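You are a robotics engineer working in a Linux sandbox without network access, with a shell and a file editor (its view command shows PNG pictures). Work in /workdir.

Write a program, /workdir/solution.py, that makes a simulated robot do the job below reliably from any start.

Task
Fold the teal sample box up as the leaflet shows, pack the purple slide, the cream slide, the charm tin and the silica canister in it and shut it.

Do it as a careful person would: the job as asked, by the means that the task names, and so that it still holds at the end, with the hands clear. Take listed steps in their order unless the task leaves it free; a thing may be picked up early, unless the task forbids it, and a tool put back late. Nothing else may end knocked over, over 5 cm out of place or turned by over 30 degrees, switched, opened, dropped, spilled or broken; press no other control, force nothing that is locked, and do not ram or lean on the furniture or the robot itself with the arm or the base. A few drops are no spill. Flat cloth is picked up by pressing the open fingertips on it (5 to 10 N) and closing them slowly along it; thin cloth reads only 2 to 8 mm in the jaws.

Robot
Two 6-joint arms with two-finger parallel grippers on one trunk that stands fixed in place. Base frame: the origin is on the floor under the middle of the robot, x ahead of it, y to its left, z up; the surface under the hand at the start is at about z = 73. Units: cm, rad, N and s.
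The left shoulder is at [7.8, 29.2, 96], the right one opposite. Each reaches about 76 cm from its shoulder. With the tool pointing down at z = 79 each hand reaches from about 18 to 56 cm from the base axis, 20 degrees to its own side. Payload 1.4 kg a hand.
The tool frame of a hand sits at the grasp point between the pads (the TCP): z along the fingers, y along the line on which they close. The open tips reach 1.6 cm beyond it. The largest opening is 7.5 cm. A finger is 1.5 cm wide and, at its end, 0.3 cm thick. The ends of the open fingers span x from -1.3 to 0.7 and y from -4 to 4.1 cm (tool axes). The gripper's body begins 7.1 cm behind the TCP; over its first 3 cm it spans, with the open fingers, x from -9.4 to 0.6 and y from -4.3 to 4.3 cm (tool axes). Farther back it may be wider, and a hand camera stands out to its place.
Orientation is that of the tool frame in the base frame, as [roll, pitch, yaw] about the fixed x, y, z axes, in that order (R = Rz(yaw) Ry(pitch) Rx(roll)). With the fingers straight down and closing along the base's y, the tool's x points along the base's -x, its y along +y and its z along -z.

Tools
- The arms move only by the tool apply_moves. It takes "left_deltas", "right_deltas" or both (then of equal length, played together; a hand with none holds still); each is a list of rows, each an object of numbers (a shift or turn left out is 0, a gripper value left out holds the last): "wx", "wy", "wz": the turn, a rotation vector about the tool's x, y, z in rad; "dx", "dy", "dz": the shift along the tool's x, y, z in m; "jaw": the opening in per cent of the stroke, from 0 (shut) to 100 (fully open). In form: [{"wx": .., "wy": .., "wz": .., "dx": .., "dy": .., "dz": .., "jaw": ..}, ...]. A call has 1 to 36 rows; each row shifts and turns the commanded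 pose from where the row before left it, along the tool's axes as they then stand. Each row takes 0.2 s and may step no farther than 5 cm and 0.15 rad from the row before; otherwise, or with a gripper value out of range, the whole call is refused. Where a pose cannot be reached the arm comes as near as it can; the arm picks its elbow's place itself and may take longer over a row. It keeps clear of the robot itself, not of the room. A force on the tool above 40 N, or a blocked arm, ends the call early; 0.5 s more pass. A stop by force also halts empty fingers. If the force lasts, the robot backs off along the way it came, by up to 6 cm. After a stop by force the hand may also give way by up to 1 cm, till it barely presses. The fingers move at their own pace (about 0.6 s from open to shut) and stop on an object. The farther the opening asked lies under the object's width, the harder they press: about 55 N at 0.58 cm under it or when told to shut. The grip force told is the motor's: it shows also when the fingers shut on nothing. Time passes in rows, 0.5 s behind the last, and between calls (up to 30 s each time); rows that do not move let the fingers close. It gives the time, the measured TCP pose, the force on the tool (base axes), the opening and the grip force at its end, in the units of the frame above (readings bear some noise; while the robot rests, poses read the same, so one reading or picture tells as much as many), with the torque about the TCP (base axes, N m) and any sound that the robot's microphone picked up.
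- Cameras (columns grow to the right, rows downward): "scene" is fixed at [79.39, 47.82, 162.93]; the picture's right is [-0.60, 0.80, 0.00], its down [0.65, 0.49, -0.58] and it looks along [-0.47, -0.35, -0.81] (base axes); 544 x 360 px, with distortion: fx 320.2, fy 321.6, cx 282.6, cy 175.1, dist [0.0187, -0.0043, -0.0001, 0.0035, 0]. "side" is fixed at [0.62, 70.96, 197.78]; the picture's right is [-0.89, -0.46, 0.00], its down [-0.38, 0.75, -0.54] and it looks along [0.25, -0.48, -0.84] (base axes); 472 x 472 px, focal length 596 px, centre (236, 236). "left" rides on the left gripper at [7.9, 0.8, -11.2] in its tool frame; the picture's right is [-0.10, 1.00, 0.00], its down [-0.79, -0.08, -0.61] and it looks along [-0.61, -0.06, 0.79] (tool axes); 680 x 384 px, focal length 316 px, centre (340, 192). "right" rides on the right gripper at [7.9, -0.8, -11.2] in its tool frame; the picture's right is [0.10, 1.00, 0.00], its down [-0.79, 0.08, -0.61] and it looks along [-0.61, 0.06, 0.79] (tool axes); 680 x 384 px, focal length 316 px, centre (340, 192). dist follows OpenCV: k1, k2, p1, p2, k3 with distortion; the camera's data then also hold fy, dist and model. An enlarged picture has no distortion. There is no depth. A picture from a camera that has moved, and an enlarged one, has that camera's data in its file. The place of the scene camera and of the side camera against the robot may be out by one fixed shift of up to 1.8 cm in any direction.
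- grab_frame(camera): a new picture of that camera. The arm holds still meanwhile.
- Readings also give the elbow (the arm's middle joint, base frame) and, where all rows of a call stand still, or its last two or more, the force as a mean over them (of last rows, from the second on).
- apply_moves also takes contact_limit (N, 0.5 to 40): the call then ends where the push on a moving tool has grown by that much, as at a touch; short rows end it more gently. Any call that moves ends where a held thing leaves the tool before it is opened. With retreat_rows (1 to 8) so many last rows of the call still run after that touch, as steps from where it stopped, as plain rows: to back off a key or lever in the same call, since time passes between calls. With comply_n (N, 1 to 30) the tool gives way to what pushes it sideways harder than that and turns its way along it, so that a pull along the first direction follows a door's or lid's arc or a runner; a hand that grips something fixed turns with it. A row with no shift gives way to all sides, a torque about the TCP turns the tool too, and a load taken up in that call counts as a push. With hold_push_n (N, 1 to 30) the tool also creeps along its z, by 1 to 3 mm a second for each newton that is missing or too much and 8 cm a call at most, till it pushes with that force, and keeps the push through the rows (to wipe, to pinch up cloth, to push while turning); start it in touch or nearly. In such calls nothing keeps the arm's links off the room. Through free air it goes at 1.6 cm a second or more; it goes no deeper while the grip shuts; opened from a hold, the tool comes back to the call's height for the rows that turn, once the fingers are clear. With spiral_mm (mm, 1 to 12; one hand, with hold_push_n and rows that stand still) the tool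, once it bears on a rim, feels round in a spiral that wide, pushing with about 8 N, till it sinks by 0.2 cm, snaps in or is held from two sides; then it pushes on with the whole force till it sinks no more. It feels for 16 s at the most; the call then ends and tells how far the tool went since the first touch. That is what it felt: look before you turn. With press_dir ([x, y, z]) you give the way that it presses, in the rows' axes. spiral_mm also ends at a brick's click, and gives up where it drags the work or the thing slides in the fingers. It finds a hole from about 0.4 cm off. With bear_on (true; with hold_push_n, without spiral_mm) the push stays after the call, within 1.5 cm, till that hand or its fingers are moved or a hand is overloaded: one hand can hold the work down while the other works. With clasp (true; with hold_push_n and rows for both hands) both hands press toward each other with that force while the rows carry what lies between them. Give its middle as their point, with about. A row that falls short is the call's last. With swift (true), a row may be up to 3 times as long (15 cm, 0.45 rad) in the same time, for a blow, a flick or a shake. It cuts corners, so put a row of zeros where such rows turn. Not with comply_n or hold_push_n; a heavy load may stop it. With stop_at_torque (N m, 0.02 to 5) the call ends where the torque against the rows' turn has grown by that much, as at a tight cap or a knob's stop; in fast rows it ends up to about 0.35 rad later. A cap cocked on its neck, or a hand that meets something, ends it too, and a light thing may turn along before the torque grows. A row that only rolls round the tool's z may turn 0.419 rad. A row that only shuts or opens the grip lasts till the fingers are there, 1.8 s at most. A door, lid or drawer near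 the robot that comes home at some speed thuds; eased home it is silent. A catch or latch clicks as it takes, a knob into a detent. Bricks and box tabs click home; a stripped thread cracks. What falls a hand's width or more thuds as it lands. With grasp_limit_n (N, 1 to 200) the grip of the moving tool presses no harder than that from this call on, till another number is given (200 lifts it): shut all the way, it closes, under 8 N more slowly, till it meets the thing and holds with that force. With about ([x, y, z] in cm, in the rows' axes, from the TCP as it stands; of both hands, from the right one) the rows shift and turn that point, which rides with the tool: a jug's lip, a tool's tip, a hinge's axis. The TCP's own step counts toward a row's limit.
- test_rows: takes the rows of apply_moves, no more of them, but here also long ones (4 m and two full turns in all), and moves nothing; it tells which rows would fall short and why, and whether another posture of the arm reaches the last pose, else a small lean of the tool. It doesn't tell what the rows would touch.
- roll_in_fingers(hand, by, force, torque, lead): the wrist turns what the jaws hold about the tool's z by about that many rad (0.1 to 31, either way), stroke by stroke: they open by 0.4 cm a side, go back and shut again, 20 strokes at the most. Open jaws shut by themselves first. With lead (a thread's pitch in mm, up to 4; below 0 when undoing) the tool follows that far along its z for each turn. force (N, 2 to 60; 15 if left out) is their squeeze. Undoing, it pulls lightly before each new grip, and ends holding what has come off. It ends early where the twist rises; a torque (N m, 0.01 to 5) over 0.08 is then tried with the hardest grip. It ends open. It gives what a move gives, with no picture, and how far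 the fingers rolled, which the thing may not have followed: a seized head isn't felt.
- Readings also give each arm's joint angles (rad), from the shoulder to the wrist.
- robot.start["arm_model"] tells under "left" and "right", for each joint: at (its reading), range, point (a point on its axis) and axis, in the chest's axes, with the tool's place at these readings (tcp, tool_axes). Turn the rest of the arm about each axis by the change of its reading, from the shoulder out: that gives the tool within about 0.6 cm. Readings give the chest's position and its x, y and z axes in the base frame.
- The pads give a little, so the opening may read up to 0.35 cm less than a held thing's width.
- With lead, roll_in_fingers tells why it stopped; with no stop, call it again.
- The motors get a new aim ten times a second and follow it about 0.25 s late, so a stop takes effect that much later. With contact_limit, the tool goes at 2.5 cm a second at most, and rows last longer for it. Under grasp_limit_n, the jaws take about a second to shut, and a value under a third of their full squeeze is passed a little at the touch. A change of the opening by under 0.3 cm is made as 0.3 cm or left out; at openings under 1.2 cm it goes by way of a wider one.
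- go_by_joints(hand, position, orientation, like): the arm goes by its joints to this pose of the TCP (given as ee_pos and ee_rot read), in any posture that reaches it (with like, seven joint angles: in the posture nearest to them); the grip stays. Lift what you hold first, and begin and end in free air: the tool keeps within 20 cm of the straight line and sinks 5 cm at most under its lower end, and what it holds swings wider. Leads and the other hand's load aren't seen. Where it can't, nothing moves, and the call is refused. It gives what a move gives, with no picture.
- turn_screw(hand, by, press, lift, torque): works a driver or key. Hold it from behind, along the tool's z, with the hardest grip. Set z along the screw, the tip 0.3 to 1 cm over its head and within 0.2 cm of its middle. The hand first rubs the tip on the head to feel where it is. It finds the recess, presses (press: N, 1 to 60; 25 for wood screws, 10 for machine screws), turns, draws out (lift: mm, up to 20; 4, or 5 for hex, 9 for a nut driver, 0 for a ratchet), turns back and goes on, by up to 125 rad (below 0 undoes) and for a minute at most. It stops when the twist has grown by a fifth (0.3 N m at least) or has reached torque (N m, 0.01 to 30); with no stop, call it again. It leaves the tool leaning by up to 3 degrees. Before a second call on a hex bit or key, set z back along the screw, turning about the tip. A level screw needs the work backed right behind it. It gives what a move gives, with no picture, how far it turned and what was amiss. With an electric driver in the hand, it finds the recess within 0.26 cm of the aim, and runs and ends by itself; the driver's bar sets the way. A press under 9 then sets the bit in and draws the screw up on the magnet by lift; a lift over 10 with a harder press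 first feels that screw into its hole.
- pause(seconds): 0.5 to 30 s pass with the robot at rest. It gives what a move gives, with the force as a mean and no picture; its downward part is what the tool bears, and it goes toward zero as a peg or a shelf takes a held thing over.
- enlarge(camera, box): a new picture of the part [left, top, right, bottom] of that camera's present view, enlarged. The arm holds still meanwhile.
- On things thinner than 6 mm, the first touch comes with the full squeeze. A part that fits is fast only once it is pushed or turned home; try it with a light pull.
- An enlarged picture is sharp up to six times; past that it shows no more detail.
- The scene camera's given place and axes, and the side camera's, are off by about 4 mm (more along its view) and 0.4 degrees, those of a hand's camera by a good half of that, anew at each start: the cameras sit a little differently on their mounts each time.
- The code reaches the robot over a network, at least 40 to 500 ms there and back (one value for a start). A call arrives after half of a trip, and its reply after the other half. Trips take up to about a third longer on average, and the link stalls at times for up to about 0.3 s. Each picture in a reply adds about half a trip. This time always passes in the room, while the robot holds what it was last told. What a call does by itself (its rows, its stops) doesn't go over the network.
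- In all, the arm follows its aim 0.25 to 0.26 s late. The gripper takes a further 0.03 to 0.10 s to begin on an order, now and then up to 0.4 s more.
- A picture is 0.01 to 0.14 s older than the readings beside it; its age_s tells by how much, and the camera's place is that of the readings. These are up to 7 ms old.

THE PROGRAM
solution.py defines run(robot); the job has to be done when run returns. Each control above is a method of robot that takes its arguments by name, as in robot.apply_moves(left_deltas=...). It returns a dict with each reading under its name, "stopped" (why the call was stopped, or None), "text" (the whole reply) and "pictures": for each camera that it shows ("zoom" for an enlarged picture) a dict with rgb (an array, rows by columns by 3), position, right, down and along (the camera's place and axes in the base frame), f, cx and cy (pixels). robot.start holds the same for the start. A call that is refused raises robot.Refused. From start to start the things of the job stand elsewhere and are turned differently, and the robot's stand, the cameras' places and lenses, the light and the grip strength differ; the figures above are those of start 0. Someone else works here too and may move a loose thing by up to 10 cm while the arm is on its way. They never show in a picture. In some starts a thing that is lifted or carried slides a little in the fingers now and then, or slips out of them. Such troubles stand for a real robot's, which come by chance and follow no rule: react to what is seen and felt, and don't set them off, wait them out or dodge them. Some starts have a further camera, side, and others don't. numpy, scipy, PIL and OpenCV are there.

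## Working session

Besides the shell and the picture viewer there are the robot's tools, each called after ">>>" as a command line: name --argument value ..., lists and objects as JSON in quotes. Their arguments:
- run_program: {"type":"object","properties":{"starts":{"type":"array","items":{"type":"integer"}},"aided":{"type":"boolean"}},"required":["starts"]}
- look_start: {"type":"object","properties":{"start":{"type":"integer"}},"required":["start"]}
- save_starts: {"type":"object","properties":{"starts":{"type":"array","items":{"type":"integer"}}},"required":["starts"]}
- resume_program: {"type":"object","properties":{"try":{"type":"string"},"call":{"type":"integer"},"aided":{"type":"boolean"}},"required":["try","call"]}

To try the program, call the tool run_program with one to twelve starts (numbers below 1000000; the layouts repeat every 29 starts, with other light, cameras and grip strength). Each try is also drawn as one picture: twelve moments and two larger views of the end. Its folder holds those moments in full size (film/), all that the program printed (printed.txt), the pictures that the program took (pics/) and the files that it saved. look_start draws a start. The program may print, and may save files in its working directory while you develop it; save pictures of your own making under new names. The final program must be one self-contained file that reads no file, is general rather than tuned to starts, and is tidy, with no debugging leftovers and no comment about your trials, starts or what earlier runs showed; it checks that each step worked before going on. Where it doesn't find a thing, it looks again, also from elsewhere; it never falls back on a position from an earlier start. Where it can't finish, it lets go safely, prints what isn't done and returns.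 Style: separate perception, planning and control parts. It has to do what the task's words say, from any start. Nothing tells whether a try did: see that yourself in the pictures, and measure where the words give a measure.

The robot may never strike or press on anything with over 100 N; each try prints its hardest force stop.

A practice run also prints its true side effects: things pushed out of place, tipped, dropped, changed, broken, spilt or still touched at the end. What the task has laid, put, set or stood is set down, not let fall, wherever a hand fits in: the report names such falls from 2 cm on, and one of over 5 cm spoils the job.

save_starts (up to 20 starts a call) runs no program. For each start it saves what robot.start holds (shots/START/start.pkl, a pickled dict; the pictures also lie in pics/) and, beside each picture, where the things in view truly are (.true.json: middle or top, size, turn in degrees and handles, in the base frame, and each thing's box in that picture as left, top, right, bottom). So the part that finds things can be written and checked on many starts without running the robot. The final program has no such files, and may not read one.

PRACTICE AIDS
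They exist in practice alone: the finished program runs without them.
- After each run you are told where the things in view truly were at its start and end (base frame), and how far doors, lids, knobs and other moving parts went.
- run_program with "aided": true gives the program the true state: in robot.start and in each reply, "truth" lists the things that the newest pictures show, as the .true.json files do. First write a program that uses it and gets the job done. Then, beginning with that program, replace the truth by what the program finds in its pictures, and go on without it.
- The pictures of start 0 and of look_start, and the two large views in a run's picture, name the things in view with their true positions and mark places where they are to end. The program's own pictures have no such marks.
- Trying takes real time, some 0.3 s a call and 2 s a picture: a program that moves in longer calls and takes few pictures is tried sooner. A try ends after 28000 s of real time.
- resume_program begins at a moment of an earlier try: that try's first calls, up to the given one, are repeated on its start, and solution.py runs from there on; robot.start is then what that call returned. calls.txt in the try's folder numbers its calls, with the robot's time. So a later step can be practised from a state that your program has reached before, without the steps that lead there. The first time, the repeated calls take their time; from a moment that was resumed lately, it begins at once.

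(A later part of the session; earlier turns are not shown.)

```bash
cd /workdir && sed -n 400,720p src/c_planning.py
```

```text
def rolling_strokes(box, places):
    """Raises the front wall, rolls the inner wall over the ears and pinches both till the tabs are home."""
    point, axis, out, up = box.fold_axes("front")
    first = np.array([box.angles[name] for name in FRONT])
    free_edge, inset = -14.225 - panel_width("inner"), 1.5
    for hand, along, lean, flip in itertools.product(HANDS, places, (-15, 0, 15), (1, -1)):
        upright = leaning(up, out, axis, lean, flip)
        leading = -np.sign(upright[:, 1] @ out)

        def aim(angles, tilt, push=0.0, pull=0.0, opening=None, aside=np.zeros(3), **more):
            """The leading finger meets the inner wall near its free edge; the other backs the front wall."""
            shape = box.folded(dict(zip(FRONT, angles)))
            R, slope = rotation(axis, -tilt) @ upright, sum(angles)
            target = shape.point(-along, free_edge + inset, 0, "inner")
            if slope < 108 - tilt:
                edge = shape.point(-along, free_edge + 0.2, 0, "inner")
                down = -up * cos(tilt - 18) - out * sin(tilt - 18)
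                target = edge + down * min(inset, (edge[2] - TABLE - 0.3) / cos(tilt - 18))
            if opening is None:
                opening = (shape.point(0, -13, 0, "front") - target) @ out / cos(tilt)
            at = np.array([lowest_corner(R), leading * (opening / 2 + 0.3 * (slope < 180 - tilt)), FINGER_TIP])
            force = push * shape.direction(EZ, "inner") * (1 if slope < 185 else EZ) - pull * out
            return Aim(tool_pose(target + aside, R, at), opening, shape, force, at, **more)

        ready = aim(first, 42, opening=0, aside=2 * out)
        aims = [raised(ready, 4), ready]
        aims += [aim((front, first[1] + 6 * share, first[2] + 6 * share), 42, 1.2 * share, opening=0)
                 for front, share in zip(np.linspace(first[0], 93, 5), np.linspace(0, 1, 5))]
        aims += [aim((93, 22, 12), 35, 2.5, 0.5, 0), aim((93, 38, 13), 28, 2.5, 0.5, 2),
                 aim((93, 54, 13), 20, 2.6, 0.7, 5), aim((93, 70, 13), 14, 2.8, 1, 6.2)]
        aims += [aim((91, 80, inner), tilt, 5, 1.5, pace=0.6, feel=True) for inner, tilt in ((18, 10), (30, 6), (45, 3))]
        shut = box.folded(dict.fromkeys(FRONT, 90))

        def astride(height, opening, press=0, **more):
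            at = np.array([lowest_corner(upright), -leading * opening / 2, FINGER_TIP])
            target = box.point(-along, -HALF_WIDTH - CARD / 2, CARD + height)
            return Aim(tool_pose(target, upright, at), opening, shut, -press * up, at * (1, 0, 1), **more)

        aims += [astride(1.5, 3.9, 7, pace=0.6), astride(0, 3.6, 9, pace=0.6, wait=1), astride(0.3, 3.6, wait=1),
                 replace(astride(0.3, 0.9, wait=8, grip=25), opening=0), astride(0.3, 1.0, wait=1)]
        aims += [replace(aims[-1], opening=3.5, wait=3)]
        aims += [raised(aims[-1], 7)]
        yield Stroke(hand, aims, (*FRONT, "base"), merit=-abs(lean) / 100 - abs(along) / 30)


def seating_strokes(box, along):
    """Pinches the rolled front wall and wipes it down till its tabs click into the floor."""
    point, axis, out, up = box.fold_axes("front")
    for hand, lean, flip in itertools.product(HANDS, (-15, 0, 15), (1, -1)):
        R = leaning(up, out, axis, lean, flip)

        def aim(height, opening, press=0, **more):
            return Aim(tool_pose(box.point(along, -7.3, height), R, TIP), opening, box, -press * EZ, TIP, **more)

        aims = [aim(11, 3.2), aim(2.5, 3.2, wait=1), aim(2.5, 0, wait=8, grip=18)]
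        aims += [aim(2.3, 0, press, wait=2, grip=18, pace=0.6) for press in (8, 16, 20, 24, 28)]
        aims += [aim(2, 0, wait=2, grip=18), aim(2, 2.8, wait=3), aim(11, 2.8)]
        yield Stroke(hand, aims, (*FRONT, "base"), merit=-abs(lean) / 40)


def pressing_strokes(box, y, first, press, touches):
    """Presses what stands `first` high at this y down to the rim."""
    for hand, bearing, lean, flip in itertools.product(HANDS, (90, 270), (0, 15), (1, -1)):
        across = box.direction(toward(bearing))
        R, tip = tool_axes(across * sin(lean) - EZ * cos(lean), flip * across), TIP - 0.45 * EX

        def aim(height, press=0, **more):
            return Aim(tool_pose(box.point(0, y, height), R, tip), 2, box, -press * EZ, tip, **more)

        aims = [aim(first + 5), aim(first + 0.8), aim(RIM + 0.1, press / 3, pace=0.5, wait=1),
                aim(RIM, press, pace=0.5, wait=3), aim(RIM + 0.4, pace=0.5, wait=1), aim(first + 2, pace=0.5), aim(first + 5)]
        yield Stroke(hand, aims, touches, merit=-lean / 60)


def holding_strokes(box, hand, spots, press=20):
    """Pins the box down with both fingertips."""
    for (x, y), bearing, lean, flip in itertools.product(spots, range(0, 360, 30), (15, 30), (1, -1)):
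        R = tool_axes(-EZ * cos(lean) - toward(bearing) * sin(lean), flip * toward(bearing))
        tip = np.array([lowest_corner(R), 0, FINGER_TIP])

        def aim(height, press=0, **more):
            return Aim(tool_pose(box.point(x, y, CARD + height), R, tip), 6, box, -press * EZ, tip, **more)

        yield Stroke(hand, [aim(8), aim(0.8, pace=2), aim(0, press / 3, pace=0.6), aim(0, press, wait=1)],
                     ("base", "front", "back", "lid"))


def dragging_strokes(box, hand, spots, goal):
    """One hand's part in sliding the box to a goal: a fingertip presses on it and pulls along."""
    course = [box.at(place) for place in places_between(place_of(box.place), goal)]
    for (x, y), bearing, lean, flip in itertools.product(spots, range(0, 360, 30), (10, 25), (1, -1)):
        R = tool_axes(-EZ * cos(lean) - toward(bearing) * sin(lean), flip * toward(bearing))
        tip, track = np.array([lowest_corner(R), 0, FINGER_TIP]), [shape.point(x, y, CARD) for shape in course]
        way = track[-1] - track[0]
        pull = 0.25 * way / max(np.linalg.norm(way), 2)

        def aim(i, height=0.0, push=np.zeros(3), **more):
            return Aim(tool_pose(track[i] + height * EZ, R, tip), 0, course[i], push, tip, **more)

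        aims = [aim(0, 7), aim(0, 0.8, pace=2), aim(0, 0, -7 * EZ, pace=0.7, wait=1)]
        aims += [aim(i, 0, 7 * (pull - EZ)) for i in range(1, len(course))]
        aims += [aim(-1, 0, 4 * (pull - EZ), wait=2), aim(-1, 0, -2 * EZ, wait=2), aim(-1, 1.5, pace=0.6), aim(-1, 7, pace=2)]
        yield Stroke(hand, aims, ("base", *FRONT, "back", "lid"), merit=-abs(x) / 30)


def places_between(start, goal):
    return np.linspace(start, [*goal[:2], start[2] + wrapped(goal[2] - start[2])], 5)


LID = ("back", "lid", "flap", "wing+", "wing-")


def on_lid(box, R, along, back, lid, press=0.0, **more):
    """The aim at which the shut fingers hold the lid at these angles, and press that much harder than it takes."""
    spot = along, np.interp(back + lid, (30, 80, 140), (25.2, 23, 19.5))
    aim = touching(box.folded({"back": back, "lid": lid}), "lid", R, spot, -20, **more)
    return replace(aim, push=aim.push + press * unit(aim.push))


def lid_pushes(box, R, along, *ends):
    """Aims that get behind the lid and push it to these angles of back wall and lid; R has the fingers upright."""
    def aim(back, lid, **more):
        tilt = np.interp(back + lid, (20, 120), (52, 30))
        return on_lid(box, rotation(box.crease("back")[1], -tilt) @ R, along, back, lid, **more)

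    first = box.angles["back"], box.angles["lid"]
    ready = aim(*first, off=2.5, pace=2)
    ready = replace(ready, push=np.zeros(3))
    behind = replace(ready, pose=shifted(ready.pose, 5 * box.direction(EY)))
    course = [*np.linspace(first, (90, max(first[1], 14)), 6), *ends]
    return [raised(behind, 11), behind, ready] + [aim(*angles, pace=1.3) for angles in course]


def raising_strokes(box):
    """Hoists the lid by its flap till the fingers can get behind it, then pushes the back wall upright."""
    point, axis, out, up = box.fold_axes("back")
    first = np.array([box.angles[name] for name in ("back", "lid", "flap")])
    for hand, along, lean, flip in itertools.product(HANDS, (-4, 0, 4), (-30, -15, 0, 15, 30), (1, -1)):
        upright = leaning(up, out, axis, lean, flip)

        def on_flap(angles, opening, lift=0.0, back=0.0, **more):
            shape = box.folded(dict(zip(("back", "lid", "flap"), angles)))
            R = rotation(axis, min(sum(angles), 90) - 90) @ upright
            return Aim(tool_pose(shape.point(along, 30.3 + back, CARD / 2, "flap"), R, TIP), opening, shape,
                       lift * shape.direction(EZ, "lid"), **more)

        taken, top, rest = first + (0, 0, 12), np.array([60, 4, 32]), np.array([25, 2, first[2]])
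        aims = [on_flap(taken, 3.2, back=8), on_flap(taken, 3.2, back=3, pace=2), on_flap(taken, 3.2),
                on_flap(taken, 0, wait=6, grip=10)]
        aims += [on_flap(angles, 0, 1, grip=10, pace=1.5) for angles in np.linspace(taken, top, 7)[1:]]
        aims += [on_flap(angles, 0, grip=10, pace=1.5) for angles in np.linspace(top, rest, 4)[1:]]
        aims += [on_flap(rest, 3.2, wait=3), on_flap(rest, 3.2, back=4.5, pace=2)]
        pushes = lid_pushes(aims[-1].box, upright, along, (90, 18))
        aims += pushes + [replace(aim, push=aim.push / 2, pace=2) for aim in pushes[-3:2:-1]]
        aims += [replace(aims[-1], pose=shifted(aims[-1].pose, 4 * out), push=np.zeros(3))]
        yield Stroke(hand, aims + [raised(aims[-1], 8)], LID, merit=-abs(lean) / 100 - abs(along) / 30)


def shutting_strokes(box):
    """Pushes back wall and lid over from behind till the lid begins to come down."""
    point, axis, out, up = box.fold_axes("back")
    for hand, along, lean, flip in itertools.product(HANDS, (-4, 0, 4), (-30, -15, 0, 15, 30), (1, -1)):
        aims = lid_pushes(box, leaning(up, out, axis, lean, flip), along, (90, 32), (90, 45), (90, 57))
        yield Stroke(hand, aims, LID, merit=-abs(lean) / 100 - abs(along) / 30)


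def before_box(box):
    """Orientations that lean out over the front wall with the camera toward the lid, and their merits."""
    for tilt, bearing in itertools.product((30, 38), (-30, -15, 0, 15, 30)):
        inward = rotation(EZ, bearing) @ box.direction(EY)
        yield tool_axes(inward * sin(tilt) - EZ * cos(tilt), inward), -abs(bearing) / 100 - (tilt - 30) / 50


def rim_holding_strokes(box, hand, press=12):
    """Pins the box down by the outer edge of its front wall, with the end of the shut fingers."""
    for along, (R, merit) in itertools.product((-4, 0, 4), before_box(box)):
        def aim(height, press=0, out=0, **more):
            at = TIP - 0.4 * EX
            return Aim(tool_pose(box.point(along, -HALF_WIDTH - out, RIM + height), R, at), 0, box, -press * EZ, at, **more)

        yield Stroke(hand, [aim(3, out=5), aim(1.2, pace=2), aim(0, press / 3, pace=0.6), aim(0, press, wait=1)],
                     (*FRONT, "base"), merit - abs(along) / 20)


def tucking_strokes(box, hand):
    """Straddles the lid's front corner: one finger bends the springy flap in, the other brings the lid down."""
    point, axis, out, up = box.fold_axes("front")
    lid, flap = box.angles["lid"], box.angles["flap"]
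    for along, lean, flip in itertools.product((-3, 0, 3), (-30, -15, 0, 15, 30), (1, -1)):
        upright = leaning(up, out, axis, lean, flip)

        def aim(back, lid, angle, opening=5.0, free=0.0, press=0.6, **more):
            shape = box.folded({"back": back, "lid": lid, "flap": angle})
            outer = shape.point(along, 27.87 + 3.0, -free, "flap")
            x, y, z = moved(inverse(shape.frames["lid"]), outer)
            inner = shape.point(along, y - math.sqrt(opening ** 2 - z ** 2), 0, "lid")
            R = rotation(axis, -math.degrees(math.asin((inner - outer) @ up / opening))) @ upright
            at = np.array([lowest_corner(R), np.sign(R[:, 1] @ out) * opening / 2, FINGER_TIP])
            bending = 0 if free else crease_moment("flap", angle, flap) / 3.0
            push = bending * shape.direction(EZ, "flap") + press * shape.direction(EZ, "lid")
            return Aim(tool_pose(outer, R, at), opening, shape, push, at, **more)

        ready = aim(90, lid, flap, press=0)
        aims = [raised(ready, 5), raised(ready, 1.2), aim(90, lid + 1, flap + 8, pace=0.6, wait=1)]
        aims += [aim(*angles, pace=0.6) for angles in np.linspace((90, lid + 1, flap + 8), (87, 63, 104), 6)[1:]]
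        aims += [aim(87, 70, 104, pace=0.6), aim(87, 77, 101, pace=0.6, wait=1)]
        aims += [aim(87, 77, 90, 6.5, 2.5, 1.5, wait=2), aim(88, 84, 90, 6.5, 3.2, 3, pace=0.6, wait=1)]
        yield Stroke(hand, aims + [raised(aims[-1], 1.5, pace=0.5), raised(aims[-1], 7)], (*LID, *FRONT),
                     -abs(lean) / 100 - abs(along) / 20)


def backing_aims(box, pushing, tucking):
    """For the hand that has pushed the lid: aims to go behind the back wall, and to back it against a tuck."""
    R, along = pushing.pose[:3, :3], moved(inverse(box.place), pushing.pose[:3, 3])[0]

    def behind(force, **more):
        aim = touching(box.folded({"back": 89}), "back", R, (along, HALF_WIDTH + 4.9), 80, 0 if force > 0 else 1.5, **more)
        return replace(aim, push=max(force, 0) * box.direction(-EY))

    off = replace(on_lid(box, R, along, 90, 54, off=2), push=np.zeros(3))
    return ([off, raised(behind(0), 3), behind(0), behind(0.5, pace=0.6, wait=1)],
            [behind(max(0.1, aim.push @ box.direction(EY)) * (aim.opening < 6)) for aim in tucking])


# ======================================================================================================
# Planning: where the box and the samples go, and how a sample is carried
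# ======================================================================================================

SAMPLE_GRIP = 20


def station(box, table, near_edge=False):
    """Where both hands can work on the box: square to the robot, its lid to one side.

    With `near_edge`, the crease that lies toward the robot has to have the table under it.
    """
    yaw = 180 * round(place_of(box.place)[2] / 180)
    y = -7 * cos(yaw)
    edge = 41 - table.inset(np.array([41, y, TABLE]))
    behind = table.obstacles[abs(table.obstacles[:, 1] - y) < 25, 0]
    farthest = behind[behind > edge + 30].min(initial=99) - 19.5
    return np.array([max(min(41, farthest), min(edge + 12.5, 99 if near_edge else 42)), y, yaw])


def work_zone(box, stations):
    """Gives how far a sample lies beyond what the blank sweeps on its way, and beyond what the hands need round it."""
    swept = np.vstack([box.at(place).cloud()[::4] for place in places_between(place_of(box.place), stations[0])])
    before = lifted(list(itertools.product((-3, 0, 3), (-22, -25, -28))), 0)
    worked = np.vstack([np.vstack([box.at(place).cloud()[::4], moved(flat_pose(*place), before)]) for place in stations])
    return lambda sample: min(sample.room(swept) - 1.5, sample.room(worked) - 4.5)


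def resting_places(belief, sample, table, others, room):
    """Free places on the table at which a sample is easy to take up again, and their merits."""
    spots = table.free[(table.free[:, :2] % 3 == 0).all(1) & (table.free[:, 0] > 26)]
    reach = np.min([np.linalg.norm(spots[:, :2] - arm.foot[:2], axis=1) for arm in belief.arms.values()], 0)
    travel = np.linalg.norm(spots[:, :2] - sample.place[:2], axis=1)
    places = []
    for spot, merit in zip(spots[reach < 58], (-np.maximum(reach - 45, 0) / 12 - travel / 60)[reach < 58]):
        for yaw in range(0, 360, 30 if sample.is_slide else 360):
            there = sample.at((*spot[:2], yaw))
            apart = min(there.room(others) - 2.5, table.inset(there.spine()).min() - sample.radius - 2.5)
            if apart > 0:
                places.append((merit + comfort(apart, 3) / 2 + 2 * comfort(room(there), 2), there.place))
    return sorted(places, key=lambda item: -item[0])[:60]


def slot_places(box, sample):
    near = -np.sign(box.direction(EX)[0])
    spot = box.point(near * sample.slot[0], sample.slot[1])
    return [(0.0, np.array([*spot[:2], place_of(box.place)[2] + yaw])) for yaw in ((90, 270) if sample.is_slide else (0,))]


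def is_packed(box, sample):
    """Whether a sample lies in the box, clear of where wings and flap come down."""
    x, y, _ = moved(inverse(box.place), sample.spine()).T
    return abs(x).max() + sample.radius < 10.1 and y.min() - sample.radius > -5.8 and y.max() + sample.radius < 7.6


def holds(sample):
    """Where to take a sample: the lowest point of the fingertips, the line that they close on, and a merit."""
    if sample.is_slide:
        return [((0, -1.2, 0.1), 0, 0), ((0, -4.2, 0.1), 0, -1), ((0, 4.2, 0.1), 0, -1),
                ((1.5, 1.3, 1.8), 90, -2), ((-1.5, 1.3, 1.8), 90, -2)]
    return [((0, 0, height), bearing, -height / 2) for bearing in range(0, 180, 15) for height in (0.1, 1.0)]


def grasping_strokes(box, sample):
    frame = flat_pose(*sample.place)
    tilts = (0, 10, -10, 20, -20, 30, -30, 38, -38, 44, -44, 50, -50)
    for hand, (spot, bearing, merit), tilt, flip in itertools.product(HANDS, holds(sample), tilts, (1, -1)):
        closing = frame[:3, :3] @ toward(bearing)
        R = rotation(closing, tilt) @ tool_axes(-EZ, flip * np.cross(closing, EZ))
        pad, corner = np.array([-0.45, 0, FINGER_TIP - 0.8]), np.array([lowest_corner(R), 0, FINGER_TIP])
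        T = tool_pose(moved(frame, spot) + EZ * (R @ (pad - corner))[2], R, pad)
        down = Aim(T, FULL_OPENING - 0.3, box, -2 * EZ * (spot[2] < 0.5), corner, wait=1)
        shut = replace(down, opening=0, grip=SAMPLE_GRIP, wait=8)
        aims = [raised(down, 7), raised(down, 2), down, shut, raised(shut, 1.5, pace=0.5), raised(shut, 5, pace=1.5)]
        yield Stroke(hand, aims, ("base",), merit - abs(tilt) / 40)


def setting_strokes(box, sample, grasp, places, width):
    """Sets down what a grasp holds, as it stood, and lets go."""
    held = grasp.aims[2]
    for (merit, place), turn in itertools.product(places, range(0, 360, 360 if sample.is_slide else 15)):
        T = flat_pose(*place + (0, 0, turn)) @ inverse(flat_pose(*sample.place)) @ held.pose
        down = Aim(T, 0, box, -1.5 * EZ, held.at, pace=0.4, wait=2, grip=SAMPLE_GRIP)
        free = replace(down, opening=width + 1.1, push=held.push / 2, wait=4)
        aims = [raised(down, 9), raised(down, 1.2, pace=1.2), down, free, raised(free, 3, pace=0.6), raised(free, 9, pace=1.5)]
        yield Stroke(grasp.hand, aims, ("base",), merit)


def best_carriages(belief, box, sample, places, obstacles):
    """Pairs of a grasp and a setting down, best first."""
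    pairs = []
    for grasp in ranked(belief, grasping_strokes(box, sample), obstacles, 16):
        settings = setting_strokes(box, sample, grasp, places, 2 * sample.radius - sample.is_slide * 0.8)
        pairs += [(grasp, setting) for setting in ranked(belief, settings, obstacles, 6)[:2]]
    return sorted(pairs, key=lambda pair: -pair[0].merit - pair[1].merit)
```

```bash
cd /workdir && cat src/d_control.py src/e_worker.py
```

```text
# ======================================================================================================
# Control
# ======================================================================================================

MOST_ROWS = 36


def row_between(A, B):
    step = inverse(A) @ B
    values = (*step[:3, 3] / 100, *turn_vector(step[:3, :3]))
    return dict(zip(("dx", "dy", "dz", "wx", "wy", "wz"), map(float, values)))


def legs(starts, goals, pace):
    """For each hand the poses from its start to its goal, in as many even steps as the slowest needs."""
    gaps = [gap(starts[hand], goals[hand]) for hand in goals]
    count = max(math.ceil(max(distance / pace, angle / min(0.145, 0.04 * pace), 1)) for distance, angle in gaps)
    return [{hand: between(starts[hand], goals[hand], (i + 1) / count) for hand in goals} for i in range(count)]


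class Stopped(Exception):
    """A move ended early."""


class Arms:
    """Turns aims into rows, and keeps track of what is commanded and what is read."""

    def __init__(self, robot, belief):
        self.robot, self.belief = robot, belief
        self.grips = dict.fromkeys(HANDS, FULL_GRIP)
        self.carrying = dict.fromkeys(HANDS, False)
        self.clicks = 0
        self.take(robot.start)
        self.commands = dict(self.poses)
        self.told_openings = dict(self.openings)

    def take(self, reading):
        self.reading = reading
        self.clicks += str(reading.get("heard")).count("click")
        self.poses = {hand: read_pose(reading, hand) for hand in HANDS}
        self.joints = {hand: self.belief.arms[hand].solve(self.poses[hand])[0] for hand in HANDS}
        self.openings = {hand: reading[hand + "_gripper_width"] for hand in HANDS}

    def tool(self, hand):
        """Where the tool truly is."""
        return self.belief.arms[hand].tool(self.belief.actual(hand, self.joints[hand]))

    def view(self, camera):
        picture = self.robot.grab_frame(camera=camera)["pictures"][camera]
        return View(camera, picture, self.joints, self.openings)

    def trailing(self, hand, aim):
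        """How far the tool trails an aim along its push, and how far one more newton would bring it."""
        arm, way = self.belief.arms[hand], unit(aim.push)
        joints = self.belief.actual(hand, self.joints[hand])
        levers = arm.torques(joints, aim.at, way)
        tool = arm.tool(joints - LINK_GIVE * arm.torques(joints, aim.at, aim.push))
        return (moved(aim.pose, aim.at) - moved(tool, aim.at)) @ way, 100 * levers ** 2 @ (MOTOR_GIVE + LINK_GIVE)

    def follow(self, hand, aims):
        """Takes the aims in turn; at those that are felt, the push is fitted to what the card needs."""
        extra, batch = 0.0, []
        for aim in aims:
            if not (aim.feel and np.any(aim.push)):
                batch.append(aim)
            else:
                planned = np.linalg.norm(aim.push)
                aim = replace(aim, push=max(planned + extra, 0.1) * unit(aim.push))
                self.pass_through({hand: batch + [aim]})
                lag, give = self.trailing(hand, aim)
                extra, batch = np.clip(extra + 0.7 * lag / give, -0.8 * planned, 8), []
        if batch:
            self.pass_through({hand: batch})

    def pass_through(self, aims):
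        """Takes the hands through equally long lists of aims, in step; the first hand's set pace and grip."""
        goals = {hand: self.belief.arms[hand].tool(commanded_joints(self.belief, hand, aims[hand])[0]) for hand in aims}
        for grip, leading in itertools.groupby(enumerate(next(iter(aims.values()))), lambda item: item[1].grip):
            path, last = [], self.commands
            for i, aim in leading:
                goal, openings = {hand: goals[hand][i] for hand in aims}, {hand: aims[hand][i].opening for hand in aims}
                path += [(poses, openings) for poses in legs(last, goal, aim.pace) + [goal] * aim.wait]
                last = goal
            self.play(path, grip)

    def play(self, path, grip):
        """Plays a path of (poses, openings). Card that slides out of the fingers does not end it.

        A stop makes both arms go slack, so a hand that holds the box down has to lean on it anew.
        """
        while path:
            wanted = dict(self.commands)
            why = self.send(path[:MOST_ROWS], grip)
            if not why:
                path = path[MOST_ROWS:]
                continue
            row = re.search(r"row (\d+)", why)
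            if "left the tool" not in why or not row or any(self.carrying[hand] for hand in path[0][0]):
                raise Stopped(why)
            path = path[min(int(row.group(1)), len(path) - 1):]
            for goals in ({hand: wanted[hand] for hand in HANDS if hand not in path[0][0]}, path[0][0]):
                if goals:
                    self.send([(poses, self.told_openings | path[0][1]) for poses in legs(self.commands, goals, 3)], None)

    def send(self, path, grip):
        """One call of the robot; returns why it ended early, if it did."""
        arguments = {}
        for hand in path[0][0]:
            rows = arguments[hand + "_deltas"] = []
            for poses, openings in path:
                rows.append(row_between(self.commands[hand], poses[hand]))
                if len(rows) == 1 or openings[hand] != self.told_openings[hand]:
                    rows[-1]["jaw"] = float(np.clip(100 * openings[hand] / FULL_OPENING, 0, 100))
                self.commands[hand], self.told_openings[hand] = poses[hand], openings[hand]
            if grip not in (None, self.grips[hand]):
                arguments["grasp_limit_n"] = self.grips[hand] = grip
        self.take(self.robot.apply_moves(**arguments))
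        why = self.reading["stopped"] or ("out of reach" if "out of reach" in self.reading["text"] else None)
        if why:
            self.commands = dict(self.poses)
        return why

    def travel(self, hand, poses, aim):
        """Takes a hand through free air to an aim."""
        aims = [Aim(T, aim.opening, pace=4, grip=aim.grip) for T in poses]
        self.follow(hand, aims[:-1] + [replace(aim, pace=2.5, wait=2)])
        distance, angle = gap(self.commands[hand], self.poses[hand])
        if distance > 0.6 or angle > 0.025:
            self.commands[hand] = self.poses[hand]
            self.follow(hand, [replace(aim, wait=2)])

    def allows(self, paths):
        """Asks the robot whether the hands can take these poses, one hand after the other."""
        total = sum(len(path) for path in paths.values())
        rows, done = {}, 0
        for hand, path in paths.items():
            poses = [self.commands[hand], *path]
            moves = [row_between(a, b) for a, b in zip(poses, poses[1:])]
            rows[hand + "_deltas"] = [{"dx": 0.0}] * done + moves + [{"dx": 0.0}] * (total - done - len(moves))
            done += len(moves)
        reply = self.robot.test_rows(**rows)
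        return not any("fall short" in key for key in reply)


# ======================================================================================================
# Control: strokes made with an eye on the box and the samples
# ======================================================================================================

SIDES = dict(zip(HANDS, (1, -1)))
PARKED = {hand: pose((30, 36 * s, 98), tool_axes(-EZ, -EX)) for hand, s in SIDES.items()}
OVERLOOKS = [((30, 14, 102), (0.15, 0, -1), (-1, 0, 0)), ((44, 16, 104), (0.45, -0.35, -1), (0.3, 1, 0)),
             ((36, 8, 90), (0.2, -0.3, -1), (-1, -0.6, 0)), ((46, 26, 104), (0.5, 0.2, -1), (-0.2, -1, 0)),
             ((50, 34, 98), (0.4, 0, -1), (-1, 0, 0)), ((30, 36, 98), (0, 0, -1), (-1, 0, 0))]
PATCHES = lifted(list(itertools.product((68, 52, 36), (-10, -30, -50, 10, 30, 50))), TABLE)


class Unreachable(Unfinished):
    """No stroke of the kind can be made."""


class Worker:
    def __init__(self, robot):
        self.belief = Belief(robot.start)
        self.arms = Arms(robot, self.belief)
        self.view = self.table = None
        self.samples = {}

    @property
    def box(self):
        return self.belief.box

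    @property
    def obstacles(self):
        fixed = self.table.obstacles if self.table else np.zeros((0, 3))
        return np.vstack([fixed, *(sample.cloud() for sample in self.samples.values())])

    # Free air

    def route(self, hand, start, goal):
        idle = Aim(self.arms.tool(other(hand)), self.arms.openings[other(hand)])
        things = np.vstack([self.box.cloud(), self.obstacles, hand_points(idle)])
        return route(self.belief.arms[hand], start, goal, things, 7 if self.arms.carrying[hand] else 3)

    def go(self, hand, aim):
        self.arms.travel(hand, self.route(hand, self.arms.tool(hand), aim.pose), aim)

    def park(self, *hands):
        for hand in hands:
            if gap(self.arms.tool(hand), PARKED[hand])[0] > 3:
                self.go(hand, Aim(PARKED[hand], FULL_OPENING))

    def withdraw(self):
        """Lets go of any card and takes both hands away, the higher one first."""
        for hand in sorted(HANDS, key=lambda hand: -self.arms.tool(hand)[2, 3]):
            tool, opening = self.arms.tool(hand), min(self.arms.openings[hand] + 1.2, FULL_OPENING)
            for aim in (Aim(tool, opening, wait=3), Aim(self.route(hand, tool, PARKED[hand])[0], opening)):
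                with contextlib.suppress(Stopped):
                    self.arms.follow(hand, [aim])
            with contextlib.suppress(Stopped):
                self.park(hand)

    # Choosing strokes

    def path(self, strokes, most, back=True):
        """The poses of one hand's strokes, with the ways to them and back, thinned out."""
        hand = strokes[0].hand
        last, aims = self.arms.tool(hand), []
        for stroke in strokes:
            aims += [Aim(T, 0) for T in self.route(hand, last, stroke.aims[0].pose)[:-1]] + stroke.aims
            last = aims[-1].pose
        aims += [Aim(T, 0) for T in self.route(hand, last, PARKED[hand]) if back]
        poses = self.belief.arms[hand].tool(commanded_joints(self.belief, hand, aims)[0])
        return list(poses[np.unique(np.linspace(0, len(poses) - 1, most).round().astype(int))])

    def first_allowed(self, plans):
        """The first plan, a row of strokes for one hand, that the robot can follow with the other hand parked."""
        for strokes in plans[:12]:
            self.park(other(strokes[0].hand))
            if self.arms.allows({strokes[0].hand: self.path(strokes, 34)}):
                return strokes
        raise Unreachable("a hand cannot get there")

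    def choose(self, strokes):
        return self.first_allowed([[stroke] for stroke in ranked(self.belief, strokes, self.obstacles, 12)])[0]

    def choose_held(self, strokes, holding):
        self.park(*HANDS)
        for stroke, hold in itertools.islice(best_pairs(self.belief, strokes, holding, self.obstacles), 25):
            if self.arms.allows({hold.hand: self.path([hold], 8, False), stroke.hand: self.path([stroke], 28)}):
                return stroke, hold
        raise Unreachable("the two hands cannot get there together")

    # Making strokes

    def begin(self, stroke):
        """Takes a hand to its stroke, looks once more, and returns the aims moved to where the box is."""
        planned = stroke.aims[0].box.place
        self.go(stroke.hand, stroke.aims[0])
        self.look(stroke.hand)
        distance, angle = gap(planned, self.box.place)
        if distance > 3.5 or angle > 0.2:
            raise Stopped("the box has moved")
        return displaced(stroke, self.box.place @ inverse(planned)).aims

    def make(self, strokes):
        stroke = self.choose(strokes)
        self.arms.follow(stroke.hand, self.begin(stroke))

    def make_held(self, strokes, spots, press=20):
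        """Makes a stroke while the other hand pins the box down at one of the spots."""
        spots = [spot for spot in spots if self.table.inset(self.box.point(*spot)) > 2.5]
        stroke, hold = self.choose_held(strokes, lambda hand: holding_strokes(self.box, hand, spots, press))
        pinning = self.begin(hold)
        self.arms.follow(hold.hand, pinning)
        self.arms.follow(stroke.hand, self.begin(stroke))
        self.park(stroke.hand)
        self.arms.follow(hold.hand, pinning[-2::-1])

    # Looking

    def look(self, hand, anywhere=False):
        self.view = self.arms.view(hand)
        return self.belief.update(self.view, anywhere)

    def look_at(self, points, distances, liking, earlier):
        """Looks at some points from a side that is not among the earlier ones, and adds it to these."""
        def merits(lines):
            return liking(lines) - sum(2 * np.exp(8 * (lines @ line - 1)) for line in earlier)

        stroke = self.choose(viewing_strokes(self.belief, self.box, points, self.box.cloud()[::25], distances, merits))
        self.go(stroke.hand, stroke.aims[0])
        fit = self.look(stroke.hand)
        earlier.append(unit(self.view.pose[:3, 3] - points.mean(0)))
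        return fit

    def inspect(self, expected, *watched):
        """Finds out where the box lies and how far the creases are folded that a move should have bent.

        It looks from one side after another till the watched creases are made out, as expected or as before.
        """
        before, expected, watched, earlier = self.box.angles, dict(expected), list(watched), []
        for guess in (expected, expected, before, expected, before, expected):
            self.belief.loosen("place", (1, 1, 3))
            for name in expected:
                self.belief.expect({name: guess[name]}, 5 + abs(expected[name] - before[name]) / 3)
            box, name = self.box, watched[0] if watched else "base"
            points, normal = moved(box.frames[name], SURFACES[name][::3]), box.direction(EZ, name) * bool(watched)
            fit = self.look_at(points, (22, 28), lambda lines: lines[:, 2] / 2 - 2 * (lines @ normal) ** 2, earlier)
            for name in [name for name in watched if fit and fit.shows(name)]:
                watched.remove(name)
                del expected[name]
            if fit and not watched:
                return
        raise Unfinished("the box cannot be made out")

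    def survey(self):
        """Finds the blank, learns the arms' errors from it, maps the table and finds the samples."""
        views, found = [], False
        for hand in HANDS * 2:
            if found and len(views) >= 2 * len(OVERLOOKS):
                break
            self.park(other(hand))
            for place, fingers, camera in np.array(OVERLOOKS) * (1, SIDES[hand], 1):
                self.go(hand, Aim(pose(place, tool_axes(fingers, camera)), FULL_OPENING))
                found = bool(self.look(hand, not found)) or found
                views.append(self.view)
        if not found:
            raise Unfinished("the box is not to be seen")
        for view in views:
            self.belief.locate(view)
        self.table = Table(views, self.box.cloud())
        for sample in SAMPLES:
            self.samples[sample.name] = self.sighted(views, sample) or self.search(sample, views)
        self.table = Table(views, np.vstack([thing.cloud() for thing in (self.box, *self.samples.values())]))

    def sighted(self, views, sample):
        others = [known for name, known in self.samples.items() if name != sample.name]
        return best_sighting(views, self.box, sample, lambda seen: (
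            self.table.inset(seen.spine()).min() > -5 and all(known.room(seen.spine()) > 0 for known in others)))

    def search(self, sample, views):
        """Looks for a sample where it was last, then further and further from there; adds the views taken."""
        patches, earlier = PATCHES[self.table.inset(PATCHES) > -5], []
        if sample.place is not None:
            last = sample.spine().mean(0)
            patches = [last] * 3 + sorted(patches, key=lambda patch: np.linalg.norm(patch - last))
        for i, patch in enumerate(patches):
            close = sample.place is not None and i < 2
            with contextlib.suppress(Unreachable):
                self.look_at(patch + BALL * (sample.radius + 4 * sample.is_slide if close else 9) * (1, 1, 0.3),
                             (20, 25) if close else (27, 32), lambda lines: 4 * lines[:, 2], earlier if close else [])
                views.append(self.view)
                if seen := self.sighted([self.view], sample):
                    return seen
        raise Unfinished(f"the {sample.name} is not to be seen")

    def find(self, name):
        self.samples[name] = self.search(self.samples[name], [])
        return self.samples[name]

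    # Moving things

    def drag(self, goal):
        """Slides the box to a place with a fingertip of each hand."""
        box, rows = self.box, (-17 if self.box.angles["front"] < 20 else -2, 22)
        ends = []
        for hand, y in zip(HANDS, rows if box.direction(EY)[1] < 0 else rows[::-1]):
            spots = [(x, y) for x in (0, 4, -4, 7, -7)
                     if min(self.table.inset(shape.point(x, y)) for shape in (box, box.at(goal))) > 2]
            ends.append(ranked(self.belief, dragging_strokes(box, hand, spots, goal), self.obstacles, 12))
        self.park(*HANDS)
        for pair in sorted(itertools.product(*ends), key=lambda pair: -pair[0].merit - pair[1].merit
                           - comfort(arm_room(self.belief, *pair), 7))[:12]:
            if self.arms.allows({stroke.hand: self.path([stroke], 18, False) for stroke in pair}):
                return self.arms.pass_through({stroke.hand: self.begin(stroke) for stroke in pair})
        raise Unreachable("the box cannot be slid")

    def holds_something(self, hand):
        return 1.5 < self.arms.openings[hand] < FULL_OPENING - 0.8

    def carry(self, sample, places, into_box):
        """Takes a sample to one of the places, if it can; where it then is remains to be seen."""
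        del self.samples[sample.name]
        try:
            grasp, setting = self.first_allowed(best_carriages(self.belief, self.box, sample, places, self.obstacles))
            self.go(grasp.hand, grasp.aims[0])
            self.look(grasp.hand)
            if unit(self.view.pose[:3, 3] - sample.spine().mean(0))[2] > 0.6:
                seen = self.sighted([self.view], sample)
                if not seen or np.linalg.norm(seen.spine() - sample.spine(), axis=1).max() > 2.5:
                    return
                grasp = displaced(grasp, flat_pose(*seen.place) @ inverse(flat_pose(*sample.place)))
            if self.take_up(grasp) and self.set_down(setting, into_box, grasp):
                sample = sample.at(place_of(setting.aims[2].pose @ inverse(grasp.aims[2].pose) @ flat_pose(*sample.place)))
        finally:
            self.arms.carrying = dict.fromkeys(HANDS, False)
            self.samples[sample.name] = sample

    def take_up(self, grasp):
        self.arms.follow(grasp.hand, grasp.aims[:4])
        self.arms.carrying[grasp.hand] = self.holds_something(grasp.hand)
        if not self.arms.carrying[grasp.hand]:
            self.arms.follow(grasp.hand, grasp.aims[2::-1])
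            return False
        with contextlib.suppress(Stopped):
            self.arms.follow(grasp.hand, grasp.aims[4:])
        return self.holds_something(grasp.hand)

    def set_down(self, setting, into_box, grasp):
        """Returns whether the sample got there. If its way is barred twice, it goes back to where it was taken."""
        hand = setting.hand
        for stroke in (setting, setting, replace(grasp, aims=grasp.aims[::-1])):
            with contextlib.suppress(Stopped):
                if into_box and stroke is setting:
                    aims = self.begin(stroke)
                else:
                    aims = stroke.aims
                    self.go(hand, aims[0])
                if self.holds_something(hand):
                    self.arms.follow(hand, aims)
                    return stroke is setting
            if not self.holds_something(hand) or self.arms.told_openings[hand] > 0:
                break
        raise Stopped("the sample has left the fingers")
```

```bash
cd /workdir && cat dev/dbg.py dev/full.py dev/lg.py; cat mk.sh; python3 dev/lg.py 085_start4 87 240 | cut -c1-220 | tail -150
```

```text
# ---------------------------------------------------------------- development only
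import pickle, sys, time, os, traceback
np.set_printoptions(precision=2, suppress=True, linewidth=200)
TRUE_NAMES={'front':'front wall','top':'wall top','inner':'inner wall','back':'back wall','lid':'lid','flap':'lid flap','side+':'right side','side-':'left side','front ear+':'right front ear','front ear-':'left front ear','back ear+':'right back ear','back ear-':'left back ear','wing+':'right lid wing','wing-':'left lid wing'}
def short(n): return ''.join(w[0] for w in n[:-1].split())+n[-1] if n[-1] in '+-' else n
def f1(v): return '['+' '.join(f'{x:.1f}' for x in v)+']'
def f2(v): return '['+' '.join(f'{x:.2f}' for x in v)+']'
MUTE=set(); LOUD=False
class Spy:
    """wraps the robot: counts calls, keeps the truth, logs"""
    def __init__(s,robot,n=0):
        s.r=robot; s.start=robot.start; s.n=n; s.truth={}; s.fresh=set(); s.log=open('log.txt','w'); s.see(robot.start); s.Refused=robot.Refused; s.views=[]; s.mute=MUTE
    def see(s,r):
        if r.get('truth'):
            t={t['name'].replace('teal sample box','').strip() or 'box':t for t in r['truth']}; s.truth.update(t); s.fresh=set(t)
    def __getattr__(s,name):
        def call(**kw):
            r=getattr(s.r,name)(**kw); s.n+=1; s.see(r)
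            if name=='test_rows': s.log.write(f"{s.n} test {[ (k,v[:150]) for k,v in r.items() if 'short' in k]}\n")
            elif name!='grab_frame' and name!='enlarge':
                snd=[l for l in r['text'].split('\n') if 'sound' in l.lower() or 'heard' in l.lower() or 'click' in l.lower()]
                s.log.write(f"{s.n} {name} {[k for k in kw]} {r['stopped']} {snd} {s.line()}\n")
                if LOUD and (snd or r['stopped']): print('   call',s.n,r['stopped'],snd)
                if LOUD and 'out of reach' in r['text']: print('   call',s.n,[l[:400] for l in r['text'].split('\n') if 'out of reach' in l])
            s.log.flush(); return r
        return call
    def angles(s): return {k:s.truth[v]['now'] for k,v in TRUE_NAMES.items() if v in s.truth}
    def place(s): b=s.truth['box']; return [b['centre'][0],b['centre'][1],b['yaw']]
    def line(s):
        if 'box' not in s.truth: return ''
        b=s.truth['box']
        return f1(s.place())+(f" t{b['tilt']}" if b['tilt'] else '')+' '+' '.join(f"{short(k)}={a:.0f}"+('' if TRUE_NAMES[k] in s.fresh else '?') for k,a in s.angles().items() if abs(a)>0.5 and k not in s.mute)
def cheat(belief,spy):
    belief.forget(belief.slots['place'],(.04,.04,.3),spy.place()); belief.expect(spy.angles(),0.5)
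def drawn(view,box,k=1):
    im=cv2.resize(view.rgb,None,fx=k,fy=k,interpolation=cv2.INTER_CUBIC)
    for c in cv2.findContours(view.hidden,cv2.RETR_LIST,cv2.CHAIN_APPROX_SIMPLE)[0]: cv2.polylines(im,[c*k],True,(90,90,255),1)
    for n,p in PANELS.items():
        X=moved(box.frames[n],lifted(p.outline,CARD/2))
        for a,b in zip(X,np.roll(X,-1,0)):
            if view.local(a)[2]>2 and view.local(b)[2]>2:
                cv2.line(im,*[tuple(int(t) for t in np.round(((view.pixels(q)+.5)*k-.5)*8)) for q in(a,b)],(255,255,0),1,cv2.LINE_AA,3)
    return im
def save_png(name,im): cv2.imwrite(name,im[...,::-1])
def dump_state(spy,belief,arms,name,extra=None):
    st=dict(spy.start); st['pictures']={h:{k:v for k,v in st['pictures'][h].items() if k!='rgb'} for h in HANDS}
    pickle.dump(dict(n=spy.n,start=st,mean=belief.mean,cov=belief.cov,last=belief.last_joints,cmd=arms.commands,told=arms.told_openings,grips=arms.grips,reading={k:v for k,v in arms.reading.items() if k!='pictures'},truth=spy.truth,extra=extra),open(f'ck_{name}.pkl','wb'))
    spy.log.write(f'{spy.n} CK {name}\n')
def load_state(robot,path):
    d=pickle.load(open(path,'rb')); spy=Spy(robot,d['n']); spy.start=d['start']; spy.truth=d['truth']|spy.truth
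    belief=Belief(d['start']); belief.mean,belief.cov,belief.last_joints=d['mean'],d['cov'],d['last']
    arms=Arms(spy,belief); arms.take(d['reading']); arms.commands,arms.told_openings,arms.grips=d['cmd'],d['told'],d['grips']
    return spy,belief,arms,d['extra']
def desc(s,box=None):
    T=s.aims[min(2,len(s.aims)-1)].pose
    if box: T=inverse(box.place)@T
    return f"{s.hand} m={s.merit:.2f} p={f1(T[:3,3])} z={f2(T[:3,2])} x={f2(T[:3,0])}"
class DevJob(Job):
    def setup(s,robot,ck=None):
        if ck:
            s.spy,s.belief,s.arms,extra=load_state(robot,ck); s.view=s.table=None; s.samples={}
            if extra:
                s.table=Table.__new__(Table); s.table.__dict__.update(extra['table'])
                s.samples={x.name:x.at(extra['samples'][x.name]) for x in SAMPLES if x.name in extra['samples']}
                s.belief.cameras=extra['cameras']; s.arms.clicks=extra.get('clicks',0)
        else:
            s.spy=Spy(robot); Job.__init__(s,s.spy)
        s.tally=[]; return s
    def note(s,*a): s.spy.log.write(f"{s.spy.n} ## "+' '.join(map(str,a))+'\n'); s.spy.log.flush()
    def repeat(s,what,done,move,expected,*watched):
        n=[0]
        def counted():
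            n[0]+=1; s.note('TRY',what,watched,n[0])
            try: move()
            except Stopped as e: s.note('STOPPED',e); s.tally.append('!'+str(e)[:60]); raise
        try: Job.repeat(s,what,done,counted,expected,*watched)
        finally:
            if n[0]: s.tally.append((short(watched[0]) if watched else what.split()[1])+(f"={s.box.angles[watched[0]]:.0f}" if watched else '')+(f'x{n[0]}' if n[0]>1 else ''))
    def begin(s,stroke): s.note('BEGIN',desc(stroke,stroke.aims[0].box)); return Job.begin(s,stroke)
    def carry(s,sample,places,into_box):
        s.note('CARRY',sample.name,f1(sample.place),into_box); s.tally.append(sample.name[:4]+('>box' if into_box else '>table'))
        try: Job.carry(s,sample,places,into_box)
        except Stopped as e: s.note('STOPPED',e); s.tally.append('!'+str(e)[:60]); raise
        except Unreachable as e: s.tally.append('(no way)'); raise
    def take_up(s,g):
        s.note('GRASP',desc(g)); r=Job.take_up(s,g); s.note('HELD',r,s.arms.openings[g.hand]); return r
    def sighted(s,views,sample):
        r=Job.sighted(s,views,sample); t=s.spy.truth.get(sample.name)
        s.note('SIGHT',sample.name,r and f1(r.place),t and f1([*t['centre'],t['yaw'],t['tilt']])); return r
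    def items(s):
        B=inverse(flat_pose(*s.spy.place())) if 'box' in s.spy.truth else np.eye(4)
        return ' '.join(f"{x.name[:4]}{f1(moved(B,s.spy.truth[x.name]['centre']))}"+(f"t{s.spy.truth[x.name]['tilt']}" if s.spy.truth[x.name]['tilt'] else '') for x in SAMPLES if x.name in s.spy.truth)
    def play(s,a=0,b=99):
        for i,(name,step) in list(enumerate(s.steps()))[a:b]:
            t=time.time(); s.note('STEP',name); s.tally=[]
            try: step()
            except (Unfinished,Stopped) as e:
                print('FAIL',name,s.spy.n,e,*s.tally,s.spy.line()); s.withdraw(); return False
            except Exception: print('CRASH',name,s.spy.n,traceback.format_exc()[-900:]); return False
            if s.tally or i==0: print(i,f'c{s.spy.n}',*s.tally,*([f1(place_of(s.table.frame))] if i==0 else []))
            s.ck(i)
        s.park(*HANDS); print('END',s.spy.line(),s.items()); return True
    def look(s,hand,*a,**k):
        pre=copy.deepcopy((s.belief.mean,s.belief.cov,s.belief.last_joints)); fit=Job.look(s,hand,*a,**k); v=s.view
        e=s.belief['place']-s.spy.place() if 'box' in s.spy.truth else np.zeros(3); e[2]=wrapped(e[2])
        t=s.spy.angles(); bad=' '.join(f"{short(n)}{s.box.angles[n]:.0f}/{t[n]:.0f}" for n in t if TRUE_NAMES[n] in s.spy.fresh and abs(t[n]-s.box.angles[n])>3)
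        s.spy.log.write(f"{s.spy.n} LOOK {hand} {fit.share() if fit else -1:.2f} n{fit.fitting.sum() if fit else 0} err{f1(e)} {bad}\n")
        cv2.imwrite(f'v{s.spy.n:03d}_{hand}.jpg',drawn(v,s.box)[...,::-1])
        pickle.dump((v.camera,v.told,v.focal,v.centre,v.rgb,v.joints,v.openings,s.spy.truth,s.spy.fresh,s.belief.mean,pre),open(f'v{s.spy.n:03d}_{hand}.vw','wb'))
        return fit
    def sync(s,tag=''):
        s.spy.grab_frame(camera='scene'); print(tag,s.spy.n,s.spy.line())
    def ck(s,name): dump_state(s.spy,s.belief,s.arms,name,dict(table=s.table.__dict__,samples={k:v.place for k,v in s.samples.items()},cameras=s.belief.cameras,clicks=s.arms.clicks) if s.table else None)
    def say(s,tag,h):
        M=inverse(s.box.place)@s.arms.tool(h); w=s.arms.openings[h]; r=s.arms.reading
        print(tag,*[f1(moved(M,(-.45,sg*w/2,1.6))) for sg in(1,-1)],'w',w,'F',np.round(s.box.place[:3,:3].T@r.get(h+'_mean force',r[h+'_ft_force']),0),s.spy.line())
def devjob(robot,ck=None): return DevJob.__new__(DevJob).setup(robot,ck)
_take=Arms.take
def _logged_take(s,r):
    _take(s,r)
    if hasattr(s,'commands') and isinstance(s.robot,Spy):
        s.robot.log.write('      '+' | '.join(f"{h[0]} gap {gap(s.commands[h],s.poses[h])[0]:.1f} {np.degrees(gap(s.commands[h],s.poses[h])[1]):.0f}d F{f1(r.get(h+'_mean force',r[h+'_ft_force']))} w{s.openings[h]}" for h in HANDS)+'\n')
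Arms.take=_logged_take
def stepwise(j,hand,aims,tag=''):
    for i,a in enumerate(aims):
        try: j.arms.follow(hand,[a])
        except Stopped as e: print('STOP',i,e); j.say(f'{tag}{i}',hand); return False
        j.say(f'{tag}{i} g{gap(j.arms.commands[hand],j.arms.poses[hand])[0]:.1f}',hand)
    return True
_trail=Arms.trailing
def _logged_trail(s,hand,aim):
    r=_trail(s,hand,aim); s.robot.log.write(f'      feel push {np.linalg.norm(aim.push):.1f} lag {r[0]:.2f} give {r[1]:.2f}\n'); return r
Arms.trailing=_logged_trail
def steps(j,st,aims,names):
    orig=j.arms.pass_through; k=[0]
    def pt(d):
        (hand,batch),=d.items()
        for a in batch:
            orig({hand:[a]}); t=j.spy.angles(); M=inverse(j.box.place)@j.arms.tool(hand); w=j.arms.openings[hand]
            print(k[0],*[round(a.box.angles[n]) for n in names[:3]],'|',*[round(t[n]) for n in names],f1((moved(M,a.at)-moved(inverse(j.box.place)@a.pose,a.at))),f'w{w:.1f} G{j.arms.reading[hand+"_grasp_force"]:.0f} P{np.linalg.norm(a.push):.1f} g{gap(j.arms.commands[hand],j.arms.poses[hand])[0]:.1f}'); k[0]+=1
    j.arms.pass_through=pt
    try: j.arms.follow(st.hand,aims)
    finally: del j.arms.pass_through
def offjob(ck):
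    class R: start={}; Refused=Exception
    os.makedirs('/workdir/tmp/mock',exist_ok=True); ck=os.path.abspath(ck); here=os.getcwd(); os.chdir('/workdir/tmp/mock'); j=devjob(R(),ck); os.chdir(here); return j
def why(j,strokes,n=6):
    out=[]
    for s in strokes:
        s.joints,m,strain=commanded_joints(j.belief,s.hand,s.aims)
        ms=j.belief.arms[s.hand].solve(np.array([a.pose for a in s.aims]))[1]
        cs=[clearance(replace(s,aims=[a]),j.obstacles) for a in s.aims] if m>0 else [-9]
        out.append((min(m,.05)+min(min(cs),.5)/100,f"{desc(s,j.box)} margin {m:.2f}@{ms.argmin()} strain {strain:.2f} clear {min(cs):.1f}@{np.argmin(cs)}"))
    for _,l in sorted(out,reverse=True)[:n]: print(l)
def run(robot):
    devjob(robot).play()
import sys,re
# compact view of a run's log: lg.py RUN FIRST LAST
import glob
d=sorted(glob.glob(f'/workdir/runs/{int(sys.argv[1]):03d}_*'))[0] if sys.argv[1].isdigit() else sys.argv[1]
a,b=int(sys.argv[2]),int(sys.argv[3]); n=0; out=[]
for l in open(d+'/log.txt'):
    m=re.match(r'(\d+) (\w+)',l)
    if m:
        n=int(m.group(1)); l=re.sub(r"apply_moves \['(l|r)\w+'(.*?)\] None \[\]",r'\1',l.strip())
        if a<=n<=b: out.append(l)
    elif a<=n<=b and out:
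        if 'gap' in l:
            h=out[-1].split()[1][0]; p=[x.strip() for x in l.split('|') if x.strip()[0]==h]; out[-1]+=' '+(p[0][2:] if p else '')
        else: out[-1]+=' '+l.strip()
print('\n'.join(o[:230] for o in out))
#!/bin/bash
cd /workdir; cat src/[a-z]_*.py ${1:+dev/dbg.py} "$@" > solution.py; python3 -m py_compile solution.pyTraceback (most recent call last):
  File "/workdir/dev/lg.py", line 6, in <module>
    for l in open(d+'/log.txt'):
             ~~~~^^^^^^^^^^^^^^
FileNotFoundError: [Errno 2] No such file or directory: '085_start4/log.txt'
```

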